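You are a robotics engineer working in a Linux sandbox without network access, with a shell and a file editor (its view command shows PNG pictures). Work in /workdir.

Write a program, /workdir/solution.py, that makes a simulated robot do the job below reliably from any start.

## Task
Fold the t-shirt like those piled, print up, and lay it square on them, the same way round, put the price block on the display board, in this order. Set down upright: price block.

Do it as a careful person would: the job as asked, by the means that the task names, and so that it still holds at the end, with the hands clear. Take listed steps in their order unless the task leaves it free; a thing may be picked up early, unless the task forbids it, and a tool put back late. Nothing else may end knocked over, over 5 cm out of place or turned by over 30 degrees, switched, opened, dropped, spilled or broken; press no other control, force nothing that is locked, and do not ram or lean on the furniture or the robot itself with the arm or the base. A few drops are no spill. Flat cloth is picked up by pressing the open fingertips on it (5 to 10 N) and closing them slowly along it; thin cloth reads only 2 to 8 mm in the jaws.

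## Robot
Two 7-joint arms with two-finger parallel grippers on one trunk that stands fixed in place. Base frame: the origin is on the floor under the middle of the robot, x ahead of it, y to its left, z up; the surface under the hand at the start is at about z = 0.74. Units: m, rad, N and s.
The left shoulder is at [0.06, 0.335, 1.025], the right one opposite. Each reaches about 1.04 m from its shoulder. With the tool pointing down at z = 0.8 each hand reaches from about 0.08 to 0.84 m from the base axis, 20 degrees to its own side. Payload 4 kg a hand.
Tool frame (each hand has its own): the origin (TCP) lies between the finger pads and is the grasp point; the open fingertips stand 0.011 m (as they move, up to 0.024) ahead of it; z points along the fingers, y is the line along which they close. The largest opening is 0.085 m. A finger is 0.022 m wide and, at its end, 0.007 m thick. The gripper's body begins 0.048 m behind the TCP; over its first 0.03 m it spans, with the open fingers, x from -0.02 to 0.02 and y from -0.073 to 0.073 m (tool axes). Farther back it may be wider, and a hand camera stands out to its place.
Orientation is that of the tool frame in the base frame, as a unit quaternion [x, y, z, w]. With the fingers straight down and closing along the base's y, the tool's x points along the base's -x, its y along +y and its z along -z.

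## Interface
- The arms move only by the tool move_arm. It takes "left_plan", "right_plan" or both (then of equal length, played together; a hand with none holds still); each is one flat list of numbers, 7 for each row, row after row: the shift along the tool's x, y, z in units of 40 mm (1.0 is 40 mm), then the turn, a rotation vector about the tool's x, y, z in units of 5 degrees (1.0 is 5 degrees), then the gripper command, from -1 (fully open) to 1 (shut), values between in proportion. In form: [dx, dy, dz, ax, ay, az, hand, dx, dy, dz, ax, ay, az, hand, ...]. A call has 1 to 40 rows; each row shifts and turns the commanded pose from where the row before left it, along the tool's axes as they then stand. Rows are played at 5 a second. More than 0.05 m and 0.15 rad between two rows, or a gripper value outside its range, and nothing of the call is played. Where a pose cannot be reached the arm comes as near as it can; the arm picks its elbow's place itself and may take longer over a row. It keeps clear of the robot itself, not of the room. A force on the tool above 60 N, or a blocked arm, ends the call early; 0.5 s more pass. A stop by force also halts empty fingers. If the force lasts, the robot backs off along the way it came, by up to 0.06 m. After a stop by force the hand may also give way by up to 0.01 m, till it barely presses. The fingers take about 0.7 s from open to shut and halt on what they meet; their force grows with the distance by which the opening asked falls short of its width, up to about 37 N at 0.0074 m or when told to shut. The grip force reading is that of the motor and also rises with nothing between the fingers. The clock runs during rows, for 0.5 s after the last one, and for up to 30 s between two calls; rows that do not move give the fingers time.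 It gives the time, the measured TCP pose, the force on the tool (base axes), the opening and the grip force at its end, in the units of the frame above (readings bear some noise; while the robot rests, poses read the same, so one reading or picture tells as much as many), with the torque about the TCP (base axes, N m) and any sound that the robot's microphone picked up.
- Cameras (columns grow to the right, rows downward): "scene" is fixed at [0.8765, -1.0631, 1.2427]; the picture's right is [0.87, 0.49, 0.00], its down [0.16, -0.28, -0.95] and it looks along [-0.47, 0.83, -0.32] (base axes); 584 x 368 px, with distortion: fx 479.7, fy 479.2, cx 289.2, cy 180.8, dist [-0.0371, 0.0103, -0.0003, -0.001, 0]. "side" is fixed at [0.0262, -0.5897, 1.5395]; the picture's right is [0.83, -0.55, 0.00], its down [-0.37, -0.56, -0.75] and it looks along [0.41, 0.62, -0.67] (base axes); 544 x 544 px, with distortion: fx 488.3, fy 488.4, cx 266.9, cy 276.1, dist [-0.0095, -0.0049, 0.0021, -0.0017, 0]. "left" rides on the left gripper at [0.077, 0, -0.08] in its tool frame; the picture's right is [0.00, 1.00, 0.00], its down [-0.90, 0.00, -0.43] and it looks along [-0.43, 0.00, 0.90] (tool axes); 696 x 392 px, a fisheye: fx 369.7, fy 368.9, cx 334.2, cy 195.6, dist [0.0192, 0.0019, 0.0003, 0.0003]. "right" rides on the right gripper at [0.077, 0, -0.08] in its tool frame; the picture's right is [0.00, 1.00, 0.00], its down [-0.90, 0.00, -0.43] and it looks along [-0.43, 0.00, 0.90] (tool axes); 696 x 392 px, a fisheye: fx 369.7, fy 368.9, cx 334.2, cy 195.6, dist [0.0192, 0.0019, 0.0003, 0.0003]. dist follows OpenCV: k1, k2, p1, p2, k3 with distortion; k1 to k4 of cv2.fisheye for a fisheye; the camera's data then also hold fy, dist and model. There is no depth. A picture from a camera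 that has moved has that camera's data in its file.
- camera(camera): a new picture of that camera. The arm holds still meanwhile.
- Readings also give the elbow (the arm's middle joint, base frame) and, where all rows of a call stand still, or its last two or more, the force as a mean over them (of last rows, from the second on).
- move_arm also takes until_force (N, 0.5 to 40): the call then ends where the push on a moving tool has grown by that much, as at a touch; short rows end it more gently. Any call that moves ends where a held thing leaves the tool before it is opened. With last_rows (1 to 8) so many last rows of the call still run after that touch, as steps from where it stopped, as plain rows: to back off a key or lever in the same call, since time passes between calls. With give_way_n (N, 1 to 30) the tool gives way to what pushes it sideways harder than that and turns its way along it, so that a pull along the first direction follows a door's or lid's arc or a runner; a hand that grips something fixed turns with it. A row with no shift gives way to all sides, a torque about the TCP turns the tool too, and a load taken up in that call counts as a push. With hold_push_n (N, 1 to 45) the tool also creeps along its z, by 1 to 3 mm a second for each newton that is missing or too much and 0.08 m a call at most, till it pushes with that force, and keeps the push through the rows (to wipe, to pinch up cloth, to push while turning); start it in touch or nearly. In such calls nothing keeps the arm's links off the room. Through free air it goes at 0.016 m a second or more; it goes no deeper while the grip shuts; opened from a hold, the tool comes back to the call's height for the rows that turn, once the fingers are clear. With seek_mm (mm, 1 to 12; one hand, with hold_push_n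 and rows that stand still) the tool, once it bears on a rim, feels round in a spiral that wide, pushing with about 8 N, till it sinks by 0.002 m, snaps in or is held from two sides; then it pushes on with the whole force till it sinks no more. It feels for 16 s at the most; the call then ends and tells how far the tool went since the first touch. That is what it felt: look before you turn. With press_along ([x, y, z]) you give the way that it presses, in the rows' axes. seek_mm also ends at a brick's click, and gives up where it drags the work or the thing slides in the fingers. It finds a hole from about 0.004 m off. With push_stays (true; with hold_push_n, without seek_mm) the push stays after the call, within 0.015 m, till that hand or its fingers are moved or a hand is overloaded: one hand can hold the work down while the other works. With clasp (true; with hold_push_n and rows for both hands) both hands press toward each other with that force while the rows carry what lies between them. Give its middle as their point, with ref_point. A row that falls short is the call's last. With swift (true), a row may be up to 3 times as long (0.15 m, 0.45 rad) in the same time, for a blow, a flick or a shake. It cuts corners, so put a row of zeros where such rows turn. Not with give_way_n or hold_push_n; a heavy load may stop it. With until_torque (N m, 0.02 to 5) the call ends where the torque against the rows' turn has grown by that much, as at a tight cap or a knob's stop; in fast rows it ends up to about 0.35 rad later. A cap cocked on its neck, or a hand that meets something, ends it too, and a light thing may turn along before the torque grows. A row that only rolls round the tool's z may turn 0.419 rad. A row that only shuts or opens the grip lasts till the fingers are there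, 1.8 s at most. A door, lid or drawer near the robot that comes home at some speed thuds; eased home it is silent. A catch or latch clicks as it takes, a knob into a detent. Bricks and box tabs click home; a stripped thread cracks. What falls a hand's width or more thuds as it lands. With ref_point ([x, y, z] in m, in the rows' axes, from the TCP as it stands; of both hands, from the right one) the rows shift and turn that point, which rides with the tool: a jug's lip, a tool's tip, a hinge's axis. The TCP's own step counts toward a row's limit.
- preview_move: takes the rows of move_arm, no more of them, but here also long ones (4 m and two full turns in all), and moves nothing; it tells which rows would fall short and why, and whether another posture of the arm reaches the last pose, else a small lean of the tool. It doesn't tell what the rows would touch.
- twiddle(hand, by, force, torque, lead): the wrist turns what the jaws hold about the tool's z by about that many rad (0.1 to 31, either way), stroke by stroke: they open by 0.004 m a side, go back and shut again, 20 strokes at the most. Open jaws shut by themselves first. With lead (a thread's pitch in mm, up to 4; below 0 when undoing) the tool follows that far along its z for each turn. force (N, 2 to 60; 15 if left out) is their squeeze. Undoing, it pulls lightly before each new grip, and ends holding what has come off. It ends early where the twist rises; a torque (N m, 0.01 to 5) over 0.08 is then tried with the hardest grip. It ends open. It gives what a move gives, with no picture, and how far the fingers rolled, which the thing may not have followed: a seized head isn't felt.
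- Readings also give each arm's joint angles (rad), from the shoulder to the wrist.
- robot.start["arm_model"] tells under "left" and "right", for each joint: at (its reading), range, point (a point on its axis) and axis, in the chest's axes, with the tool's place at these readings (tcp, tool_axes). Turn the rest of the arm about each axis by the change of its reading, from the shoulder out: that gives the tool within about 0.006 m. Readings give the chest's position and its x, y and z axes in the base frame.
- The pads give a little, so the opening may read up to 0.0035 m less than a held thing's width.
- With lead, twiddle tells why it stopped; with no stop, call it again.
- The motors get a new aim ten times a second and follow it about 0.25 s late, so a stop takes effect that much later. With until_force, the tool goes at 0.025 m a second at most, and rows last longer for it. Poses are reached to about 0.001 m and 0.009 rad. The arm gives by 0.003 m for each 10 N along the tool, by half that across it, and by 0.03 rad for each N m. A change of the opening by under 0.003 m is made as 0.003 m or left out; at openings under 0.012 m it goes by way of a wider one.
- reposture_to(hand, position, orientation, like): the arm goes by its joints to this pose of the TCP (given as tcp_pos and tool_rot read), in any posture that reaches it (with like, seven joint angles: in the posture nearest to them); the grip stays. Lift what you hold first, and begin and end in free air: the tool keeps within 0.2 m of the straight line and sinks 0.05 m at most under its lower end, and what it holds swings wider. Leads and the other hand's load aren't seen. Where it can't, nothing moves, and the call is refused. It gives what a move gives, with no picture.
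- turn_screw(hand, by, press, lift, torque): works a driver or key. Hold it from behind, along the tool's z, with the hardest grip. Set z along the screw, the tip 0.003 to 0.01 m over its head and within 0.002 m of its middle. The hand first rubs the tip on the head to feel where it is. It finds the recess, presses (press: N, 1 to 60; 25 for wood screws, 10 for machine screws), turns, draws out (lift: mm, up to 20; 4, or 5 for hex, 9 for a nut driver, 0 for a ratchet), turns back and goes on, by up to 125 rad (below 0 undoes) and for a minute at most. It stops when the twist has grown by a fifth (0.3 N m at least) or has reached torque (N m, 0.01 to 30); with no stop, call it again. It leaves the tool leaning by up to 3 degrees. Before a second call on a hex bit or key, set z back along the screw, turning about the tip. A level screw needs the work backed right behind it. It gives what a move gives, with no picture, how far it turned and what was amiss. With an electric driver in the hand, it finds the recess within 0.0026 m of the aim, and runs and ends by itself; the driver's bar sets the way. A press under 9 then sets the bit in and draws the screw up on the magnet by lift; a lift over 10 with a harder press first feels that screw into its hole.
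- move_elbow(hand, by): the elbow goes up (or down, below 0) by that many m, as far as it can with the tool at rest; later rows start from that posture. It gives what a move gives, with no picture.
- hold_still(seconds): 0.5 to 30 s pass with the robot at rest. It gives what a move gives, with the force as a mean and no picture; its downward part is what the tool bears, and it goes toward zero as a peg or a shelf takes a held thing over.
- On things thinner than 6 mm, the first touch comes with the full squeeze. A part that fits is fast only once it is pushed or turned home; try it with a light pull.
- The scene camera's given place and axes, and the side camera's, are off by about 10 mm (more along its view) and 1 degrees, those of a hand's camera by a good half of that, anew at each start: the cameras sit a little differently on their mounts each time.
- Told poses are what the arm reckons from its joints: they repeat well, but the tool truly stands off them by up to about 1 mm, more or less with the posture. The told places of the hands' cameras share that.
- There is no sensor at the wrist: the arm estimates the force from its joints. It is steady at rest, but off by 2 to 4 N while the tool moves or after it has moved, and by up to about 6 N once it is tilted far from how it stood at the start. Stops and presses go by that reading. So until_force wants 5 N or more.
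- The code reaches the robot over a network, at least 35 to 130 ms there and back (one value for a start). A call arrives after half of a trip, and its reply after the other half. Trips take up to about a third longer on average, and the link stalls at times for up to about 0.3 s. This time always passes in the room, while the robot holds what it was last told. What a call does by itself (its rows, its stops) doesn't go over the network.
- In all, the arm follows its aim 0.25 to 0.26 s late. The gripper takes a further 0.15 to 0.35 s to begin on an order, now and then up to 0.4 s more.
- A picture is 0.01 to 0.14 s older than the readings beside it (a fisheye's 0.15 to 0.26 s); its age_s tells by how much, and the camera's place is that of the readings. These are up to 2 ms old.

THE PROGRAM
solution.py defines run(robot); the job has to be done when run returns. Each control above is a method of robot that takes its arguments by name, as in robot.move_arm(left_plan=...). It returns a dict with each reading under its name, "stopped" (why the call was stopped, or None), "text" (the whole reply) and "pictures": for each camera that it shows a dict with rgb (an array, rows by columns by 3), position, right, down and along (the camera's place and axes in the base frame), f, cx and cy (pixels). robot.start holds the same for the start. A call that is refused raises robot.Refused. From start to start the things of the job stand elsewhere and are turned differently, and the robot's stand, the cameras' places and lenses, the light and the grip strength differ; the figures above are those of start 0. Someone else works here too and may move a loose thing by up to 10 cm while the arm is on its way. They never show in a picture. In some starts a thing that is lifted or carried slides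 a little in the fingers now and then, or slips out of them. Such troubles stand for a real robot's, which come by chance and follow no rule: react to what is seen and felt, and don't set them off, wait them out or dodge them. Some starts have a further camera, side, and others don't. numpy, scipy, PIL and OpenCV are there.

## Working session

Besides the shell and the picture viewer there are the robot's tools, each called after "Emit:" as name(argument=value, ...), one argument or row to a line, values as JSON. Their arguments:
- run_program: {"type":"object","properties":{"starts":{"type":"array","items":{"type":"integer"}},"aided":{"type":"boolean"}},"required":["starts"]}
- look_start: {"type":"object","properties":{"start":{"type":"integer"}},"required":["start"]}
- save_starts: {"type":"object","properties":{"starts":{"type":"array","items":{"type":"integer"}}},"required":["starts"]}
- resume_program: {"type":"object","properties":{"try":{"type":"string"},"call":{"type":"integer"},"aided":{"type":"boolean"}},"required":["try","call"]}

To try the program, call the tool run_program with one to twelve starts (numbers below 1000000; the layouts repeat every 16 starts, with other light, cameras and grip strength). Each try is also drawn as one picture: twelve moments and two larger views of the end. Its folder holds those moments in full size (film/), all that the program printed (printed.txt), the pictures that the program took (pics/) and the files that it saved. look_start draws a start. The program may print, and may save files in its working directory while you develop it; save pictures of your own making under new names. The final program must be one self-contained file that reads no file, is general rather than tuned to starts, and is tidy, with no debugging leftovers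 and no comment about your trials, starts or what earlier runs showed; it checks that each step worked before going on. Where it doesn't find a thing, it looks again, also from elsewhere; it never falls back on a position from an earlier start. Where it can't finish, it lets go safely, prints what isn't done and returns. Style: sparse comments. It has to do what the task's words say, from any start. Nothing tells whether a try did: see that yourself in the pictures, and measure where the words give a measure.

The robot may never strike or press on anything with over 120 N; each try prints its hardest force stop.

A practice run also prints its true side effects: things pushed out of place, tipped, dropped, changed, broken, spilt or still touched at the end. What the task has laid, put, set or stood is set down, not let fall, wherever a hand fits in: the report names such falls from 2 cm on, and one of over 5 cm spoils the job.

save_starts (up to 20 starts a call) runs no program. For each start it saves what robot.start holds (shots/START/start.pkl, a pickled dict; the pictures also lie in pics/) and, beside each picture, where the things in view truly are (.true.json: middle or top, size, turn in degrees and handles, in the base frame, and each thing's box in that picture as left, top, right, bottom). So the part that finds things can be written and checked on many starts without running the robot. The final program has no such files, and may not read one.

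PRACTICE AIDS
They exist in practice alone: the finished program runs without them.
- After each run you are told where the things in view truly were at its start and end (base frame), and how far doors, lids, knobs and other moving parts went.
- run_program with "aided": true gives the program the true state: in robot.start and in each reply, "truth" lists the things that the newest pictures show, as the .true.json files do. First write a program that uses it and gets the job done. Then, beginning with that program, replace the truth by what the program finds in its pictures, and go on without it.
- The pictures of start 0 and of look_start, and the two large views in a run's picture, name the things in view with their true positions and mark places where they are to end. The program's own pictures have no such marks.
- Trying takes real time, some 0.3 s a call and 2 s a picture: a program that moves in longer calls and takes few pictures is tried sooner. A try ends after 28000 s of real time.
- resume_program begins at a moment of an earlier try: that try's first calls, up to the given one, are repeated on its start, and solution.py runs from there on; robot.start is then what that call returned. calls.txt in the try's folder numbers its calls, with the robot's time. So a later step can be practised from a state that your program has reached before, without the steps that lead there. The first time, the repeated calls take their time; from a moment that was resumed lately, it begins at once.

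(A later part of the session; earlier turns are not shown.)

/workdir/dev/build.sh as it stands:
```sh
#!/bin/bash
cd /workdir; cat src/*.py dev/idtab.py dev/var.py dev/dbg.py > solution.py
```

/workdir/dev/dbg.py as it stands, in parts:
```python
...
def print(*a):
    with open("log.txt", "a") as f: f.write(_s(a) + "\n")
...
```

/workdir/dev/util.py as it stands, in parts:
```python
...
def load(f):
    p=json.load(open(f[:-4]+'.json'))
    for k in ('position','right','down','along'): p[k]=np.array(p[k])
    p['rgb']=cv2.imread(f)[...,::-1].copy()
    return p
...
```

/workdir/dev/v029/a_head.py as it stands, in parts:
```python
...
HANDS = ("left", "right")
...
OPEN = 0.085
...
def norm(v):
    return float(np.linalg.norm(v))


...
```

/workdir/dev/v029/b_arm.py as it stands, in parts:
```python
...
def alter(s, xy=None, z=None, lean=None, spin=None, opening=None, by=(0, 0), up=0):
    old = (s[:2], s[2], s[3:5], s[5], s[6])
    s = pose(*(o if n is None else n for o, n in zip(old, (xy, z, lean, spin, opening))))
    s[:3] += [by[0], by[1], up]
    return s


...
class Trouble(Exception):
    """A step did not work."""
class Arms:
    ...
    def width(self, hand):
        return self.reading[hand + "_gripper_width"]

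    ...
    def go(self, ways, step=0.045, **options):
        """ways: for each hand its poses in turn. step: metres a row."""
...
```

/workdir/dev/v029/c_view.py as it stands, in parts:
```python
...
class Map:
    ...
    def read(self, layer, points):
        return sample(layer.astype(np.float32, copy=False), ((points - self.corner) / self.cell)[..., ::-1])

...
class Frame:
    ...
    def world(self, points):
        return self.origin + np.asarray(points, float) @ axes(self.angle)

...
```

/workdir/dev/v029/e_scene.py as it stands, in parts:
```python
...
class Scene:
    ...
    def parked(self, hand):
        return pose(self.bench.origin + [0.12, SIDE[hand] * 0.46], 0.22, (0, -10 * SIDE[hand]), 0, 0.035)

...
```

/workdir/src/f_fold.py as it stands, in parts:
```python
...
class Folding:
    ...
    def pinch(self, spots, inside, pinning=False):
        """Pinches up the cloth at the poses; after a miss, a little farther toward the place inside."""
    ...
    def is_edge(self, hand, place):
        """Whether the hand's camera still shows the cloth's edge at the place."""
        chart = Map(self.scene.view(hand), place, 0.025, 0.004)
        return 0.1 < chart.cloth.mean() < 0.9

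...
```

```bash
cd /workdir && cat src/f_fold.py
```

```text
# ---------------------------------------------------------------- folding

def facing(frame, hand, place, z, forward=0, inward=25, spin=90):
    """The pose of one of two hands that hold an edge between them."""
    lean = forward * frame.ahead - SIDE[hand] * inward * frame.left
    return pose(frame.world(place), z, lean, frame.angle - SIDE[hand] * spin)


def swing(s, to, top, end, lean):
    """The poses that carry a pinched edge over in an arc."""
    return [alter(s, by=((1 - np.cos(np.pi * t)) / 4 + t / 2) * (to - s[:2]), z=top * np.sin(np.pi * t) + end * t,
                  lean=s[3:5] + (lean - s[3:5]) * t, opening=0) for t in np.arange(1, 7) / 6]


def pinned(s, inside):
    """The poses that shut the fingers while the one nearer to the place inside stays put."""
    line = unit(s[5] + 90)
    line *= np.sign(line @ (inside - s[:2]))
    openings = [*np.linspace(s[6], 0.014, 7), 0, 0, 0]
    return [alter(s, by=line * (s[6] - max(was, 0.008)) / 2, opening=now) for was, now in zip(openings, openings[1:])]


def shows_print(shirt):
    return (shirt.mask & shirt.map.print).sum() * shirt.map.cell ** 2 > 0.001


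def side_reach(shirt, body, side, start, end):
    """How far the cloth reaches to one side between two distances from the neck."""
    along, across = body.own(shirt.outline).T
    return (side * across[(along > start) & (along < end)]).max(initial=0)


def hem_frame(shirt, bench):
    """The hem's frame, pointing away from the robot, how well it fits, and whether it is the near (-1) or far end."""
    found = []
    for turn in (0, 90, 180):  # A hem on the right is beyond the left arm.
        hem, share = shirt.match(HEM, Frame(shirt.middle, bench.angle + turn), range(-44, 45, 4), 0.3)
        gaps = np.mean(shirt.beyond(hem.world(HEM * 0.87 - [0.02, 0])) > 0)
        extra = np.mean(shirt.beyond(hem.world(HEM * [0.7, 1.15] + [0.02, 0])) < 0)
        found.append((hem, share - gaps / 2 - 2 * extra))
    hem, share = max(found, key=lambda f: f[1])
    end = 1 if hem.ahead @ unit(bench.angle + 20) > 0 else -1
    return Frame(hem.origin, azim(end * hem.ahead)), share, end


def two_ends(shirt, bench):
    """Two places to hang a crumpled shirt from, and how far apart to hold them."""
    outline = shirt.outline
    if np.ptp(outline, axis=0).max() < 0.3:
        return max(combinations(shirt.corners(), 2), key=lambda c: norm(c[0] - c[1])), 2 * HALF_SPAN
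    near = farthest(outline, -bench.ahead)
    apart = np.linalg.norm(outline - near, axis=1)
    return (near, outline[apart.argmax()]), min(apart.max(), 2 * HALF_SPAN)


def flat_frame(shirt, bench):
    """The spread shirt's frame, from the back of the neck to the middle of the hem, and how well its cut fits."""
    rough, share = shirt.match(BODY, Frame(shirt.middle - 0.19 * bench.ahead, bench.angle))
    if share < 0.6:
        return rough, share
    outline = rough.own(shirt.outline)
    tips = [farthest(outline[abs(outline[:, 1] - side * 0.065) < 0.04], [-1, side * 0.15]) for side in (1, -1)]
    hem = [farthest(outline, [1, side]) for side in (1, -1)]
    neck = np.mean(tips, 0) + [0.008, 0]
    return Frame(rough.world(neck), rough.angle + azim(np.mean(hem, 0) - neck)), share


def strip_frame(shirt, body, start, end):
    """The frame of the chest: from the back of the neck down the middle between the folded sides."""
    stations = np.arange(start, end, 0.02)
    middles = [sum(side * side_reach(shirt, body, side, s - 0.01, s + 0.01) for side in (1, -1)) / 2 for s in stations]
    slope, offset = np.polyfit(stations, middles, 1)
    return at_neck(shirt, Frame(body.world([0, offset]), body.angle + np.degrees(slope)))


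def at_neck(shirt, frame):
    """The frame, slid along itself to the back of the neck."""
    outline = frame.own(shirt.outline)
    top = np.mean([outline[outline[:, 1] * side > 0.02, 0].min(initial=LENGTH) for side in (1, -1)])
    return Frame(frame.world([top + 0.008, 0]), frame.angle)


class Folding:
    def __init__(self, scene):
        self.scene, self.arms = scene, scene.arms

    def see(self, along=0.18, height=0.56, level=0.008):
        return self.scene.see_shirt(self.scene.bench.world([along, 0]), height, level)

    def approach(self, spots):
        self.arms.hurry({h: [alter(spots[h], up=0.1) if h in spots else self.scene.parked(h)] for h in HANDS})

    def pinch(self, spots, inside, pinning=False):
        """Pinches up the cloth at the poses; after a miss, a little farther toward the place inside."""
        a = self.arms
        a.raise_elbows()
        for _ in range(3):
            a.go({h: [alter(s, up=0.04), alter(s, up=0.012), s, s] + (pinned(s, inside) if pinning else [alter(s, opening=0)] * 2)
                  for h, s in spots.items()})
            missed = {h: s for h, s in spots.items() if not a.holds(h, 0.00145)}
            if not missed:
                return
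            a.go({h: [alter(a.at[h], up=0.02), alter(s, up=0.04)] for h, s in missed.items()})
            spots = {h: alter(s, by=0.006 * unit(azim(inside - s[:2]))) for h, s in missed.items()}
        raise Trouble("the fingers caught no cloth")

    def carry(self, *stops, step=0.045):
        self.arms.together(*stops, step=step)
        if not all(self.arms.holds(h) for h in stops[0]):
            raise Trouble("the cloth slipped from the fingers")

    def let_go(self, wipes, opening=0.025, rise=0.003):
        """Opens the fingers and wipes the pinched edge flat on the way out."""
        ways = {}
        for h, wipe in wipes.items():
            s = alter(self.arms.at[h], opening=opening)
            ways[h] = [s, s, s, alter(s, by=wipe, up=rise), alter(s, by=wipe * (1 + 0.02 / (norm(wipe) + 1e-6)), up=0.07)]
        self.arms.go(ways)

    def trail(self, hand):
        """Lets the shirt hang from one hand and trails it over the bench, toward that hand's side."""
        a, bench = self.arms, self.scene.bench
        way = ((0.06, -0.12, 0.56), (0.06, -0.12, 0.44), (0.25, 0.1, 0.1), (0.33, 0.17, 0.015))
        self.carry(*({hand: pose(bench.world([along, SIDE[hand] * across]), z, spin=a.at[hand][5])} for along, across, z in way))
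        self.let_go({hand: 0.015 * bench.ahead}, 0.035)

    def put_down(self):
        """Lays whatever cloth the hands hold on the bench, and lets go."""
        a, bench = self.arms, self.scene.bench
        lifting = [h for h in HANDS if a.holds(h) and a.at[h][2] > 0.03]
        for h in HANDS:
            if h not in lifting:
                s = alter(a.at[h], opening=max(a.at[h][6], min(a.width(h) + 0.03, OPEN)))
                a.go({h: [s, s, s, alter(s, z=max(s[2], 0.2)), self.scene.parked(h)]})
        if len(lifting) == 1:
            self.trail(*lifting)
        elif lifting:
            half = norm(a.at["left"][:2] - a.at["right"][:2]) / 2
            a.together(*({h: facing(bench, h, [along, side * half], z) for h, side in SIDE.items()}
                         for along, z in ((0.1, 0.4), (0.02, 0.4), (0.25, 0.1), (0.36, 0.012))))
            self.let_go({h: 0.015 * bench.ahead for h in HANDS}, 0.035)

    @contextmanager
    def trying(self):
        """For a step whose outcome is looked at next."""
        try:
            yield
        except Trouble:
            self.put_down()

    def is_edge(self, hand, place):
        """Whether the hand's camera still shows the cloth's edge at the place."""
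        chart = Map(self.scene.view(hand), place, 0.025, 0.004)
        return 0.1 < chart.cloth.mean() < 0.9

    def lay_by_ends(self, heap, ends, apart):
        """Hangs the shirt from two places on its outline, held that far apart, and lays it out away from the robot."""
        a, bench = self.arms, self.scene.bench
        corners = dict(zip(HANDS, map(heap.tip, sorted(ends, key=lambda p: p @ unit(bench.angle - 80)))))
        spots = {h: level_pose(h, c.world([0.012, -0.006]), 0, c.angle + 90, 0.03) for h, c in corners.items()}
        a.hurry({"right": [alter(spots["right"], z=0.16, by=[0.02, -0.1], opening=OPEN)]})
        a.raise_elbows(0.015)
        a.hurry({"left": [alter(spots["left"], z=0.16, by=[0, 0.15]), alter(spots["left"], z=0.07, by=[0, 0.03])]})
        self.pinch({"left": spots["left"]}, heap.middle)
        if not self.is_edge("right", spots["right"][:2]):
            raise Trouble("the t-shirt has been moved")
        self.pinch({"right": spots["right"]}, heap.middle)
        half = apart / 2 - 0.015
        bunched = norm(ends[0] - ends[1]) < apart - 0.1

        def stop(along, z, slack=0, forward=0):
            return {h: facing(bench, h, [along, side * (half - slack)], z, forward, 15, 92 - 8 * side) for h, side in SIDE.items()}

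        up = {"left": alter(a.at["left"], z=0.11, by=[0, 0.08 * bunched]), "right": alter(a.at["right"], z=0.13)}
        self.carry(up, stop(0.12, 0.38, 0.02), stop(0.0, 0.41, forward=10), *[stop(-0.03, 0.41, forward=10)] * 2)
        a.raise_elbows()
        self.carry(stop(-0.02, 0.36, forward=10), stop(0.06, 0.28), stop(0.25, 0.1), stop(0.36, 0.012), step=0.035)
        self.let_go({h: 0.015 * bench.ahead for h in HANDS}, 0.03)

    def lay_by_hem(self, shirt, hem, end):
        """Hangs the shirt from its hem and lays it out, neck first."""
        a, bench = self.arms, self.scene.bench
        outline = hem.own(shirt.outline)
        outline = outline[(abs(outline[:, 0]) < 0.06) & (abs(outline[:, 1]) < HALF_BODY + 0.03)]
        spots = {h: level_pose(h, hem.world(farthest(outline, [end, side]) - [end * 0.007, side * 0.012]), 0, hem.angle,
                               0.034, -side * 15 * hem.left, hem.angle - 75 * side) for h, side in SIDE.items()}
        self.approach(spots)
        self.pinch(spots, shirt.middle, pinning=True)
        half = norm(a.at["left"][:2] - a.at["right"][:2]) / 2 + 0.007

        def stop(along, z, forward=0):
            return {h: facing(bench, h, [along, side * half], z, forward, 15) for h, side in SIDE.items()}

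        up = {h: alter(a.at[h], z=0.06, by=-end * 0.015 * hem.ahead + side * 0.007 * hem.left) for h, side in SIDE.items()}
        self.carry(up, stop(0.2 + 0.08 * end, 0.27), stop(0.14, 0.47, 10), stop(-0.06, 0.47, 10))
        a.raise_elbows()
        self.carry(stop(-0.05, 0.42, 10), stop(0.08, 0.28), stop(0.28, 0.09), stop(0.38, 0.03), stop(0.425, 0.006))
        self.let_go({h: 0.03 * bench.ahead for h in HANDS})

    def spread(self, shirt):
        """Lays the shirt out flat, print down, its neck toward the robot."""
        bench = self.scene.bench
        rumpled = 0
        for _ in range(10):
            body, flat = flat_frame(shirt, bench)
            face_up = shows_print(shirt)
            if flat > 0.7 and not face_up:
                sleeves = min(side_reach(shirt, body, side, 0, 0.22) for side in (1, -1))
                if flat > 0.85 - 0.025 * rumpled and sleeves > 0.195 - 0.01 * rumpled:
                    return shirt, body
                rumpled += 1
            hem, share, end = hem_frame(shirt, bench)
            with self.trying():
                if share < 0.55:
                    self.lay_by_ends(shirt, *two_ends(shirt, bench))
                elif flat > 0.7 and face_up and end > 0:
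                    # Laid by its left side, it is next taken with the hands swapped.
                    ends = [farthest(shirt.outline, unit(body.angle + turn)) for turn in (105, 35)]
                    self.lay_by_ends(shirt, ends, norm(ends[0] - ends[1]))
                else:
                    self.lay_by_hem(shirt, hem, end)
            shirt = self.see(level=0.005)
        raise Trouble("the t-shirt would not lie flat")

    def turn_in(self, hand, shirt, body, spot, to, closing, end, arc):
        """Carries a spot of the hand's side of the shirt over to another; both are (from the neck, outward)."""
        side, out = SIDE[hand], SIDE[hand] * body.left
        s = level_pose(hand, body.world(np.multiply(spot, [1, side])), 0, body.angle + side * closing, 0.032, spin_near=0)
        self.approach({hand: s})
        self.pinch({hand: s}, shirt.middle)
        top = arc * max(spot[1] - to[1], 0.11) / 2
        self.carry(*({hand: w} for w in swing(s, body.world(np.multiply(to, [1, side])), top, end, 35 * out)))
        self.let_go({hand: -0.02 * out})

    def fold_side(self, hand, shirt, body):
        side, half = SIDE[hand], PILE_SIZE[1] / 2
        span = side_reach(shirt, body, side, 0, 0.22)
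        for attempt in range(6):
            outline = body.own(shirt.outline) * [1, side]
            skirt, sleeve = side_reach(shirt, body, side, 0.27, 0.5), side_reach(shirt, body, side, 0, 0.27)
            edge = side_reach(shirt, body, side, 0.37, 0.39)
            allowed = half + 0.022 + 0.005 * max(attempt - 3, 0)
            if max(skirt, sleeve) < allowed:
                return shirt, body
            with self.trying():
                if edge > HALF_BODY - 0.02 or attempt == 0:
                    self.turn_in(hand, shirt, body, [0.38, edge - 0.01], [0.386, 0.03], 90, 0.008, 0.9)
                elif sleeve >= allowed:
                    cuff = farthest(outline[outline[:, 0] < 0.27], unit(100))
                    reach = max(span, (span + HALF_SPAN) / 2) if attempt == 1 else cuff[1]
                    self.turn_in(hand, shirt, body, cuff - [-0.002, 0.013], [0.083, 2 * half + 0.013 - reach], 75, 0.016, 0.7)
                else:
                    bulge = farthest(outline[outline[:, 0] > 0.27], unit(90))
                    self.turn_in(hand, shirt, body, bulge - [0, 0.01], [bulge[0], 2 * half - bulge[1]], 90, 0.01, 0.9)
            shirt = self.see()
            if hand == "right":
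                body, _ = shirt.match(BODY[BODY[:, 1] > -0.07], body, range(-8, 9, 4))
        raise Trouble("a side of the t-shirt would not stay folded")

    def fold_in_half(self, shirt, body):
        a = self.arms
        outline = body.own(shirt.outline)
        spots = {h: level_pose(h, body.world(farthest(outline, [1, side]) - [0.008, side * 0.016]), 0, body.angle, 0.036,
                               -side * 25 * body.left, -80 * side) for h, side in SIDE.items()}
        self.approach(spots)
        self.pinch(spots, shirt.middle, pinning=True)
        half = norm(a.at["left"][:2] - a.at["right"][:2]) / 2 + 0.003
        self.carry({h: alter(a.at[h], z=0.05, by=-0.02 * body.ahead) for h in HANDS},
                   *({h: facing(body, h, [along, side * half], z) for h, side in SIDE.items()}
                     for along, z in ((0.335, 0.12), (0.22, 0.15))))
        a.raise_elbows()
        # A thick pinch, or a hand that leant far, has gathered cloth from farther up and leaves more of it beyond.
        beyond = {h: (0.405 - body.own(s[:2])[0]) / 2 + 7 * a.width(h) + 0.001 * (s[3:5] @ body.ahead) for h, s in spots.items()}
        self.carry(*({h: facing(body, h, [along + np.clip(beyond[h], 0.02, 0.07), side * half], z, forward)
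                      for h, side in SIDE.items()} for along, z, forward in ((0.06, 0.12, 5), (0.013, 0.065, 10), (-0.012, 0.018, 15))))
        self.let_go({h: np.zeros(2) for h in HANDS}, 0.035)

    def see_collar(self, *views):
        """Where the neck of the topmost shirt lies on the pile."""
        pile = self.scene.pile
        aside = [abs(pile.own(view.origin[:2])[1]) for view in views]
        charts = [Map(view, pile.world([0.07, 0]), 0.14, PILE_TOP + 0.017)
                  for view, off in zip(views, aside) if off <= max(min(aside), 0.06)]
        seams = sum(chart.seams() for chart in charts)
        collar, _ = charts[0].search(seams, COLLAR, pile.angle + np.arange(168, 193, 4), pile.world([0.11, 0]), 0.045)
        return pile.own(collar.origin)

    def take_by_fold(self, shirt, body):
        """Lifts the packet by the two ends of its fold. Tells where each hand holds it."""
        a, pile = self.arms, self.scene.pile
        outline = body.own(shirt.outline)
        fold = outline[outline[:, 0] > outline[:, 0].max() - 0.05]
        spots, inward = {}, {}
        for h, side in SIDE.items():
            across = side * ((side * fold[:, 1]).max() - 0.036)
            edge = outline[abs(outline[:, 1] - across) < 0.01, 0].max()
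            needed = -side * fit(h, facing(pile, h, [-0.09, across], PILE_TOP))[3:5] @ pile.left
            inward[h] = np.clip(needed - 10, 28, 57)
            spots[h] = level_pose(h, body.world([edge - 0.016, across]), 0, body.angle, 0.046,
                                  -side * inward[h] * body.left, -80 * side)
        self.approach(spots)
        self.pinch(spots, body.origin)
        grip = {h: body.own(a.at[h][:2]) for h in HANDS}
        skew = (grip["left"][0] - grip["right"][0]) / 2
        self.carry({h: alter(a.at[h], z=0.07, by=-0.02 * body.ahead) for h in HANDS},
                   *({h: facing(body, h, [along, grip[h][1]], z + side * skew, 0, inward[h]) for h, side in SIDE.items()}
                     for along, z in ((0.12, 0.17), (0.06, 0.24), (0.06, 0.3))))
        # The collar swings toward a hand that leans farther than the other.
        return {h: grip[h] - [0.0002 * (inward[h] - inward[OTHER[h]]), 0] for h in HANDS}

    def lay_on_pile(self, shirt, body):
        """Draws the hanging packet, collar last, over the pile's far edge, which turns it print up."""
        a, pile = self.arms, self.scene.pile
        grip = self.take_by_fold(shirt, body)
        hang, middle = (grip["left"] + grip["right"]) / 2
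        skew, half = (grip["left"] - grip["right"]) / 2
        length = body.own(shirt.outline)[:, 0].max()
        goal = Frame(pile.world([length / 2 - hang - 0.003, middle / 2]), pile.angle)

        def stop(along, z, forward=20):
            steep = min(z / hang, 1)
            return {h: facing(goal, h, [along - side * skew * np.sqrt(1 - steep ** 2), side * half],
                              PILE_TOP + z + side * skew * steep, forward, 28) for h, side in SIDE.items()}

        shifted = 0
        for attempt in range(3):
            a.raise_elbows()
            self.carry(stop(hang + 0.07, hang + 0.07), *[stop(hang + 0.07, hang + 0.04)] * 3)
            self.carry(stop(hang + 0.07, hang - 0.02), stop(hang + 0.035, hang - 0.045), stop(hang - 0.03, 0.11),
                       stop(0.085, 0.08), stop(0.012, 0.04, 10), step=0.03)
            off = self.see_collar(*map(self.scene.view, HANDS))[1]
            shift = np.clip(shifted - off, -0.025, 0.025) - shifted
            if abs(shift) < 0.012 + 0.004 * attempt or attempt == 2:
                break
            self.carry(stop(0.07, 0.115), stop(hang - 0.04, hang - 0.01), stop(hang + 0.01, hang + 0.06))
            shifted += shift
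            skew += 0.8 * shift * half / hang
            goal.origin += shift / 4 * pile.left
        self.carry(stop(0, 0.012, 35), step=0.03)
        self.leave_fold()

    def leave_fold(self):
        """Opens the fingers and draws them back over the fold without dragging it."""
        a, pile = self.arms, self.scene.pile
        ways = {}
        for h in HANDS:
            s = alter(a.at[h], opening=0.04)
            front_tip = s[2] + 0.047 * max(tool_axes(s[3:5], s[5])[:2, 2] @ pile.ahead, 0)
            ways[h] = [s, s, s] + [alter(s, by=-back * pile.ahead, up=max(PILE_TOP + z - front_tip, 0))
                                   for back, z in ((0.008, 0.038), (0.05, 0.046), (0.06, 0.12))]
        a.go(ways, 0.02)
        a.go({h: [alter(a.at[h], z=0.22, by=[0.05, 0.04 * side], lean=(0, -20 * side))] for h, side in SIDE.items()})

    def inspect(self):
        """Whether the shirt lies print up on the pile, with its edges on the pile's and its collar in the middle."""
        pile = self.scene.pile
        view = self.scene.look("left", pile.origin, 0.45)
        chart = Map(view, pile.origin, 0.25, PILE_TOP + 0.012)
        for top in chart.patches(chart.tidy(chart.yellow | chart.print_on_cloth(), 0.006), 0.02):
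            outline = pile.own(top.outline)
            beyond = np.array([-outline.min(0), outline.max(0)]) - PILE_SIZE / 2
            errors = [*beyond.ravel(), *beyond.sum(0), self.see_collar(view)[1]]
            return shows_print(top) and max(map(abs, errors)) < 0.025
        return False

    def unfold(self, place, z, inside):
        """Lifts the shirt by one pinch, so that it falls open, and lays it on the bench."""
        spot = level_pose("left", place, z, azim(inside - place), 0.026)
        self.approach({"left": spot})
        self.pinch({"left": spot}, inside)
        self.carry(*({"left": pose(inside, height, spin=spot[5])} for height in (0.25, 0.54)))
        self.trail("left")

    def fold_and_lay(self, shirt):
        shirt, body = self.spread(shirt)
        for hand in ("right", "left"):
            shirt, body = self.fold_side(hand, shirt, body)
        body = strip_frame(shirt, body, 0.06, 0.23)
        self.fold_in_half(shirt, body)
        self.scene.see_pile(self.scene.pile.origin)
        shirt = self.see(0.13, 0.4, 0.012)
        body = strip_frame(shirt, at_neck(shirt, body), 0.04, 0.19)
        if abs(np.ptp(body.own(shirt.outline), axis=0) - PILE_SIZE).max() > 0.05:
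            raise Trouble("the t-shirt would not fold in half")
        self.lay_on_pile(shirt, body)

    def run(self):
        scene = self.scene
        shirt = scene.see_shirt(scene.survey(), 0.34, 0.004)
        for tries_left in (2, 1, 0):
            try:
                self.fold_and_lay(shirt)
            except Trouble:
                if not tries_left:
                    raise
                self.put_down()
                shirt = self.see()
                tip = farthest(shirt.outline, unit(scene.bench.angle + 165))
                self.unfold(tip + 0.008 * scene.bench.ahead, 0, shirt.middle)
            else:
                if self.inspect():
                    return
                if not tries_left:
                    print("Not done: the t-shirt does not lie quite square on the pile.")
                    return
                self.unfold(scene.pile.world([0.08, 0.05]), PILE_TOP + 0.002, scene.pile.origin)
            shirt = self.see()
```

```bash
cd /workdir && cat src/d_shapes.py src/e_scene.py src/g_block.py; echo ------; cat dev/var.py; echo -----; cat dev/dbg.py; cat dev/all.sh
```

```text
# ---------------------------------------------------------------- the things
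# The shirt's cut, from the back of the neck: (toward the hem, to the side).
LENGTH, HALF_BODY, HALF_SPAN = 0.42, 0.158, 0.24
NECK, ARMHOLE = (-0.002, 0.063), (0.033, 0.138)
BODY = both_sides([(-0.002, 0), (-0.008, 0.05), NECK, ARMHOLE], [(0.2, HALF_BODY), (LENGTH, HALF_BODY), (LENGTH, 0)])
HEM = both_sides([(-0.14, HALF_BODY), (0, HALF_BODY), (0, 0)])
COLLAR = both_sides([(0.06 * np.cos(t), 0.062 * np.sin(t)) for t in np.linspace(0, np.pi / 2, 12)])

BOARD_SIZE, BOARD_TOP = np.array([0.34, 0.23]), 0.012
PILE_SIZE, PILE_TOP = np.array([0.229, 0.189]), 0.053
PILE = both_sides([(-0.11, 0), (-0.11, 0.075), (-0.1, 0.083), (0.085, 0.09), (0.1, 0.06), (0.095, 0)])
BLOCK = np.array([0.03, 0.056, 0.036])


def rectangle(size):
    a, b = np.array(size) / 2
    return both_sides([(-a, 0), (-a, b), (a, b), (a, 0)])


def fit_box(patch, size):
    """The frame of the box whose top lies in the map's plane and that shows as the patch, and the misfit."""
    eye = patch.map.view.origin
    over = eye[2] - TABLE - patch.map.height
    ways = np.array([unit(a) for a in range(0, 360, 10)]).T
    seen = (patch.outline @ ways).max(0)
    corners = size[:2] / 2 * np.array([[1, 1], [1, -1], [-1, 1], [-1, -1]])

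    def misfit(x):
        top = Frame(x[:2], np.degrees(x[2])).world(corners)
        foot = eye[:2] + (top - eye[:2]) * over / (over + size[2])
        least, most = (top @ ways).max(0), (np.concatenate([top, foot]) @ ways).max(0)
        return 900 * (np.clip(seen, least, most) - seen) + 100 * (most - seen)

    best = min((least_squares(misfit, [*patch.middle, turn]) for turn in (-1, -0.3, 0.3, 1)), key=lambda f: f.cost)
    return Frame(best.x[:2], wrap(np.degrees(best.x[2]), 90)), float(np.sqrt(np.mean(best.fun ** 2))) / 1000


# ---------------------------------------------------------------- looking round

def looking_down(xy, height):
    """The pose that has the camera straight over the place."""
    return pose(np.array(xy) - [0.031, 0], height - 0.115, (25, 0), 0, OPEN)


class Scene:
    """Where things are. The bench is the free stretch of table beside the board, where the shirt is folded."""

    def __init__(self, robot, arms):
        self.robot, self.arms = robot, arms
        self.mount = {h: View(robot.start["pictures"][h]).find_mount(*arms.tcp(h)) for h in HANDS}
        self.bench = Frame([0.4, 0], 0)
        self.board = self.pile = None

    def view(self, hand):
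        return View(self.robot.camera(camera=hand)["pictures"][hand], self.mount[hand])

    def parked(self, hand):
        return pose(self.bench.origin + [0.12, SIDE[hand] * 0.46], 0.22, (0, -10 * SIDE[hand]), 0, 0.035)

    def look(self, hand, xy, height):
        self.arms.hurry({hand: [looking_down(xy, height)] * 2, OTHER[hand]: [self.parked(OTHER[hand])]})
        self.arms.untwist()
        view = self.view(hand)
        self.arms.raise_elbows()
        return view

    def looks(self, hand, xy, height):
        """Pictures from straight over a place and then, as long as more are asked for, from round it."""
        yield self.look(hand, xy, height)
        for aside in ([0, 0.15], [0, -0.15], [-0.12, 0]):
            yield self.look(hand, xy + aside, 0.52)

    def overviews(self):
        """The pictures from the start and then, as long as more are asked for, others from along the table."""
        yield [View(self.robot.start["pictures"][h], self.mount[h]) for h in HANDS]
        for y in (0.3, 0.05, 0.55):
            yield [self.look(h, [0.52, SIDE[h] * y], 0.52) for h in HANDS]

    def survey(self):
        """Finds the pile, chooses the bench and tells where the loose shirt lies."""
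        piles, heaps = [], []
        for views in self.overviews():
            for view in views:
                chart = Map(view, view.target(), 0.4, 0.03, 0.003)
                for patch in chart.patches(chart.yellow, 0.008):
                    rim = (patch.distance > 0.009) & (patch.distance < 0.03) & ~chart.hidden
                    on_wood = np.mean(chart.warmth[rim] > 0.2) > 0.2
                    (piles if on_wood else heaps).append(patch)
            if piles and heaps:
                break
        else:
            raise Trouble("the t-shirt or its pile is not to be seen")
        pile, heap = (max(found, key=lambda p: p.area).middle for found in (piles, heaps))
        self.bench = Frame([0.4, (pile[1] + heap[1]) / 2], 0)
        self.see_pile(pile)
        y = min(self.board.world(rectangle(BOARD_SIZE))[:, 1].min() - 0.3, max(0, heap[1] + 0.15))
        turn = np.clip(-45 * y, -8, 13)
        self.bench = Frame([max(self.board.origin[0] - 0.225, 0.39), y - 0.15 * unit(turn)[1]], turn)
        return heap

    def see_board(self, view, near):
        """Takes the board's place from the picture. False if it doesn't show it."""
        chart = Map(view, near, 0.3, BOARD_TOP)
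        for patch in chart.patches(chart.tidy(chart.warmth > 0.2) & ~chart.hidden, 0.03):
            board, share = patch.match(rectangle(BOARD_SIZE), Frame(patch.middle, 0), range(-40, 41, 4))
            if share > 0.55:
                self.board = board
                return True
        return False

    def see_pile(self, near):
        for view in self.looks("left", near - [0.05, 0], 0.42):
            if self.see_board(view, near):
                chart = Map(view, near, 0.25, PILE_TOP - 0.005)
                for patch in chart.patches(chart.tidy(chart.yellow, 0.01), 0.02):
                    self.pile, share = patch.match(PILE, Frame(patch.middle, self.board.angle))
                    if share > 0.6:
                        return
        raise Trouble("the pile is not to be seen")

    def see_shirt(self, near, height, level=0.005):
        for attempt, view in enumerate(self.looks("left" if near[1] > 0.05 else "right", near, height)):
            chart = Map(view, near, 0.45, level)
            beside = (abs(self.board.own(chart.xy)) > BOARD_SIZE / 2 + 0.012).any(-1)
            cloth = chart.cloth | chart.print_on_cloth()
            for patch in chart.patches(cloth & beside & (chart.xy[..., 1] < self.board.origin[1]), 0.01):
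                if patch.unseen < 0.05 * (1 + attempt):
                    return patch
        raise Trouble("the t-shirt is not to be seen")


# ---------------------------------------------------------------- the price block

class Pricing:
    def __init__(self, scene):
        self.scene, self.arms = scene, scene.arms
        board = scene.board
        free = (-BOARD_SIZE[0] / 2, board.own(scene.pile.origin)[0] - PILE_SIZE[0] / 2 - 0.01)
        self.goal = Frame(board.world([np.mean(free), 0]), board.angle)

    def on_board(self, xy):
        return (abs(self.scene.board.own(xy)) < BOARD_SIZE / 2).all()

    def spot(self, view, near, reach):
        """The block's frame and whether it stands upright; None if the picture doesn't show it."""
        chart = Map(view, near, reach, BLOCK[2], 0.002)
        for rough in chart.patches(chart.red, 0.0008):
            close = Map(view, rough.middle, 0.08, BLOCK[2] + BOARD_TOP * self.on_board(rough.middle), 0.001)
            for patch in close.patches(close.red, 0.0008):
                block, misfit = fit_box(patch, BLOCK)
                if misfit < 0.006:
                    return block, misfit < fit_box(patch, BLOCK[::-1])[1] + 0.0003
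        return None

    def find(self):
        near = self.scene.board.world([-0.08, 0.06])
        for view in self.scene.looks("left", near, 0.38):
            found = self.scene.see_board(view, near) and self.spot(view, near, 0.4)
            if found:
                return found
        raise Trouble("the price block is not to be seen")

    def move(self, block):
        a, goal = self.arms, self.goal
        squeezed, lean = BLOCK[1] - 0.012, 0

        def hand_at(frame, z, opening, tilt=None):
            return pose(frame.origin, z + 0.007, (lean if tilt is None else tilt) * frame.ahead, frame.angle, opening)

        def check_grip():
            if abs(a.width("left") - BLOCK[1]) > 0.006:
                raise Trouble("the price block is not in the fingers")

        for _ in range(5):
            lean = min((8, 4, 0, -4, -8, 16, 24),
                       key=lambda t: max(0, *(max(strain("left", hand_at(f, 0, BLOCK[1], t))) for f in (block, goal))))
            floor = BOARD_TOP * self.on_board(block.origin)
            clear = alter(a.at["left"], z=max(a.at["left"][2], 0.13))
            a.go({"left": [clear, hand_at(block, 0.12, OPEN)] + [hand_at(block, floor + 0.045, OPEN)] * 2})
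            found = self.spot(self.scene.view("left"), block.origin, 0.2)
            if not found:
                raise Trouble("the price block has been moved")
            before, block = block, found[0]
            if norm(before.origin - block.origin) < 0.012:
                break
        a.go({"left": [hand_at(block, floor + z, 0.075) for z in (0.045, 0)] + [hand_at(block, floor, squeezed)] * 4}, 0.02)
        check_grip()
        along, across = goal.own(block.origin)
        aside = np.sign(across) * max(abs(across), 0.18)
        round_pile = [[along, aside], [-0.004, aside]] if along > 0.015 else []
        way = [block, *(Frame(goal.world(p), goal.angle) for p in round_pile), goal]
        a.go({"left": [hand_at(f, BOARD_TOP + 0.02, squeezed) for f in way]}, 0.025)
        check_grip()
        a.feel("left", hand_at(goal, BOARD_TOP - 0.004, squeezed), 6)

    def let_go(self):
        s = alter(self.arms.at["left"], opening=0.078)
        self.arms.go({"left": [s, s, s, alter(s, up=0.04), alter(s, z=max(s[2] + 0.04, 0.17))]}, 0.03)

    def run(self):
        for tries_left in range(5, -1, -1):
            block, upright = self.find()
            if self.on_board(block.world(rectangle(BLOCK[:2]))) and norm(block.origin - self.goal.origin) < 0.02:
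                if not upright:
                    raise Trouble("the price block has fallen over")
                return
            if tries_left:
                with suppress(Trouble):
                    self.move(block)
                self.let_go()
        raise Trouble("the price block would not stay in the fingers")


def run(robot):
    to_do = ["fold the t-shirt and lay it on the pile", "put the price block on the display board"]
    scene = Scene(robot, Arms(robot))
    folding = Folding(scene)
    try:
        folding.run()
        to_do.pop(0)
        Pricing(scene).run()
    except (Trouble, robot.Refused) as trouble:
        with suppress(Trouble, robot.Refused):
            folding.put_down()
        print(f"Not done: {'; '.join(to_do)} ({trouble}).")
------

import sys as _sys
_insp = Folding.inspect
def _mode(self):
    return start_id(self.scene.robot) % 4
def _inspect(self):
    r = _insp(self)
    if _mode(self) == 0 and not hasattr(self, "_once"):
        self._once = 1
        return False
    return True
Folding.inspect = _inspect
_carry = Folding.carry
def _c(self, *stops, **k):
    _carry(self, *stops, **k)
    caller = _sys._getframe(2).f_code.co_name
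    if not hasattr(self, "_once") and caller == (None, "lay_by_ends", "take_by_fold", "lay_by_hem")[_mode(self)]:
        self._once = 1
        h = HANDS[start_id(self.scene.robot) // 4 % 2]
        s = self.arms.at[h]
        print(">take_back")
        self.arms.go({h: [alter(s, opening=0.04)] * 6 + [s] * 4})
        raise Trouble("forced slip")
Folding.carry = _c
class _Done(BaseException): pass
_unf = Folding.unfold
def _u(self, *a):
    self._n = getattr(self, "_n", 0) + 1
    if self._n > 1 - _mode(self) % 2: raise _Done()
    _unf(self, *a)
Folding.unfold = _u
_run0 = run
def run(robot):
    with suppress(_Done): _run0(robot)
-----

import time as _time, traceback as _tb
_T0 = _time.time()
TRUTH = {}; _SEEN = set(); _N = [0]
def start_id(robot):
    return min(IDS, key=lambda s: np.linalg.norm(np.array(IDS[s]) - robot.start["left_tcp_pos"]))
def _s(x):
    if isinstance(x, (np.ndarray, float)): return str(np.round(x, 3).tolist())
    if isinstance(x, Frame): return f"{_s(x.origin)} {x.angle:.1f}"
    if isinstance(x, (tuple, list)): return " ".join(_s(v) for v in x)
    if isinstance(x, (str, int, bool, np.bool_, dict)): return str(x)
    return ""
def print(*a):
    with open("log.txt", "a") as f: f.write(_s(a) + "\n")
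def log(arms, tag):
    s = arms.reading
    print(f"{tag} t={s['t']:.0f} real={_time.time()-_T0:.0f}", *[f"| {h[0]} at={np.round(arms.at[h][:3],3).tolist()} w={arms.width(h)*1000:.1f} F={s[h+'_ft_force']} o={np.round(arms.at[h][3:6]).astype(int).tolist()}" for h in HANDS if arms.at[h][6] < 0.02 or tag == "block"])
def _wrap(owner, name, after=None, args=False):
    f = owner[name] if isinstance(owner, dict) else getattr(owner, name, None)
    if f is None: return
    def g(*a, **k):
        if args: print(">" + name, "#%d" % _N[0], a)
        try: r = f(*a, **k)
        except Trouble as e:
            print("Trouble in", name, str(e)); raise
        if after: after(a, r)
        elif r is not None: print(name, r, "#%d" % _N[0])
        return r
    if isinstance(owner, dict): owner[name] = g
    else: setattr(owner, name, g)
_wrap(Scene, "see_pile", lambda a, r: print("board", a[0].board, "pile", a[0].pile))
_wrap(Scene, "survey", lambda a, r: print("bench", a[0].bench))
_wrap(Scene, "see_shirt", lambda a, r: print("shirt", r.unseen))
for _n in ("flat_frame", "strip_frame", "hem_frame"): _wrap(globals(), _n)
for _n in ("pinch", "carry"): _wrap(Folding, _n, lambda a, r, n=_n: log(a[0].arms, n))
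for _cl in (Folding, Pricing):
    for _n in list(vars(_cl)):
        if _n[0] != "_" and _n not in ("pinch", "carry", "see", "approach", "let_go", "trying", "on_board", "hand_at", "check_grip"): _wrap(_cl, _n, args=_n.startswith(("lay", "turn", "fold", "move", "unfold", "put", "stand")))
_wrap(Arms, "go", lambda a, r: None)
_wrap(Arms, "feel", lambda a, r: log(a[0], "block"))
class Spy:
    def __init__(self, robot):
        self._r = robot; self.start = robot.start; self.Refused = robot.Refused; self._note(robot.start)
    def _note(self, r):
        for t in r.get("truth", []):
            if "centre" in t: TRUTH[t["name"]] = t
    def __getattr__(self, name):
        def call(**kw):
            _N[0] += 1
            r = getattr(self._r, name)(**kw)
            self._note(r)
            if name == "camera":
                t = TRUTH.get("yellow t-shirt")
                print("   pic", _N[0], kw["camera"], *(["truth", str(t["own_corners"]), str(t["neck"]), t["lies_open"], t["top_z"]] if t else []))
            elif name != "preview_move":
                extra = [l for l in r["text"].split("\n") if l and not l.startswith(("t:", "left_", "right_", "chest", "left joints", "right joints", "stops so far"))]
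                extra = [l for l in extra if not (l.startswith("hardest") and l in _SEEN)]; _SEEN.update(extra)
                if extra: print("   !!", _N[0], extra, str(r["left_joint angles"]), str(r["right_joint angles"]))
            return r
        return call
_run = run
def run(robot):
    try:
        spy = Spy(robot)
        _run(spy)
        spy.camera(camera="scene")
        print("END real", int(_time.time() - _T0))
    except Exception:
        print(_tb.format_exc())
cd /workdir; dev/ev.sh $1 "Trouble in (go|pinch|carry|run|lay|fold|spr)" 70 | tr '\n' ' ' | sed 's/== /\n/g' | awk 'NF>1' | cut -c1-400; python3 dev/fin.py $1 4 & python3 dev/stages.py $1 0.002 & python3 dev/tab.py $1; wait
```

```bash
cd /workdir && cp -r src dev/v031 && cp dev/var.py dev/var_slip.py && cat dev/ed.py && python3 - <<'E'
import re
p='src/f_fold.py'; s=open(p).read()
def sub(a,b):
    global s
    assert s.count(a)==1,(a,s.count(a))
    s=s.replace(a,b)
sub('''        if not self.is_edge("right", spots["right"][:2]):
            raise Trouble("the t-shirt has been moved")
        self.pinch({"right": spots["right"]}, heap.middle)
        half = apart / 2 - 0.015
        bunched = norm(ends[0] - ends[1]) < apart - 0.1
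''','''        bunched = norm(ends[0] - ends[1]) < apart - 0.1
        if bunched and not self.is_edge("right", spots["right"][:2]):
            raise Trouble("the t-shirt has been moved")
        self.pinch({"right": spots["right"]}, heap.middle)
        half = apart / 2 - 0.015
''')
sub('''        for h in HANDS:
            if h not in lifting:
                s = alter(a.at[h], opening=max(a.at[h][6], min(a.width(h) + 0.03, OPEN)))
                a.go({h: [s, s, s, alter(s, z=max(s[2], 0.2)), self.scene.parked(h)]})
''','''        opened = {h: alter(a.at[h], opening=max(a.at[h][6], min(a.width(h) + 0.03, OPEN))) for h in HANDS if h not in lifting}
        if opened:
            a.go({h: [s, s, s, alter(s, z=max(s[2], 0.2)), self.scene.parked(h)] for h, s in opened.items()})
''')
sub('scene.pile.world([0.08, 0.05])','scene.pile.world([0.08, -0.05])')
open(p,'w').write(s)
E
ls runs | tail -14; ls runs/029_start84/pics | tail -12
```

```text
def sub(p,*pairs):
    t=open(p).read()
    for a,b in pairs:
        assert t.count(a)==1,(p,a,t.count(a)); t=t.replace(a,b)
    open(p,'w').write(t)
def between(p,a,b,new):
    t=open(p).read(); assert t.count(a)==1,(a,t.count(a)); i=t.index(a); j=t.index(b,i+1) if b else len(t)
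    open(p,'w').write(t[:i]+new+t[j:])
030_start42
030_start44
031_start32
031_start34
031_start35
031_start36
031_start37
031_start38
031_start39
031_start42
031_start45
031_start46
031_start47
031_start49
104_left.json
104_left.png
108_left.json
108_left.png
110_left.json
110_left.png
118_left.json
118_left.png
119_scene.json
119_scene.png
mount_left.npy
mount_right.npy
```

```bash
cd /workdir && python3 - <<'E'
import cv2, glob, numpy as np
ims=[]
for r in sorted(glob.glob('runs/029_start*'))[:6]:
    f=sorted(glob.glob(r+'/pics/*_left.png'))
    a=cv2.imread(f[-2]); ims.append(cv2.resize(a[100:392,180:500],None,fx=1.3,fy=1.3))
cv2.imwrite('/tmp/m1.jpg',np.vstack([np.hstack(ims[:3]),np.hstack(ims[3:])]))
E
python3 - <<'E'
import json,glob
f=glob.glob('/workdir/shots/0/pics/*.true.json')
print(f)
for t in json.load(open(f[0])): print(t)
E
```

```text
['/workdir/shots/0/pics/000_side.true.json', '/workdir/shots/0/pics/000_scene.true.json', '/workdir/shots/0/pics/000_right.true.json', '/workdir/shots/0/pics/000_left.true.json']
time_s
things
```

View /tmp/m1.jpg

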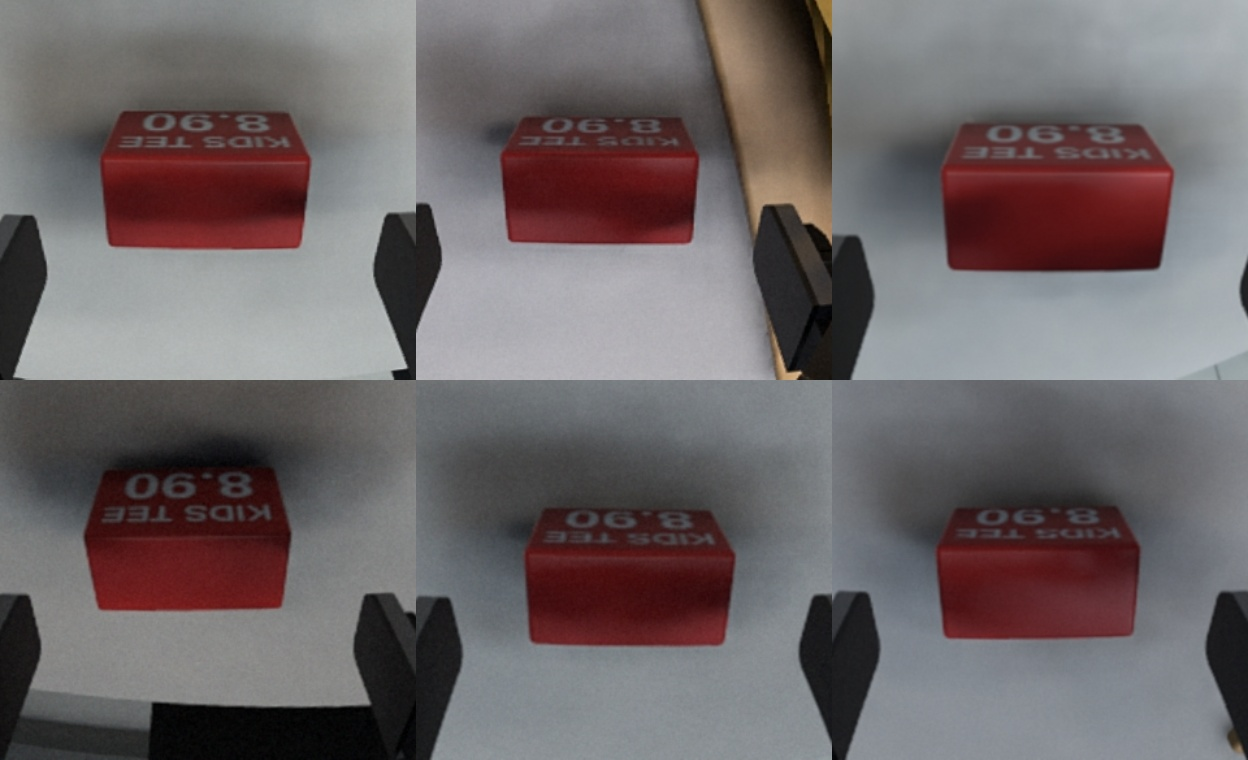

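```bash
cd /workdir && : > dev/var.py && dev/build.sh && python3 dev/fake.py 33 | tail -2
```

```text
END real 32
```

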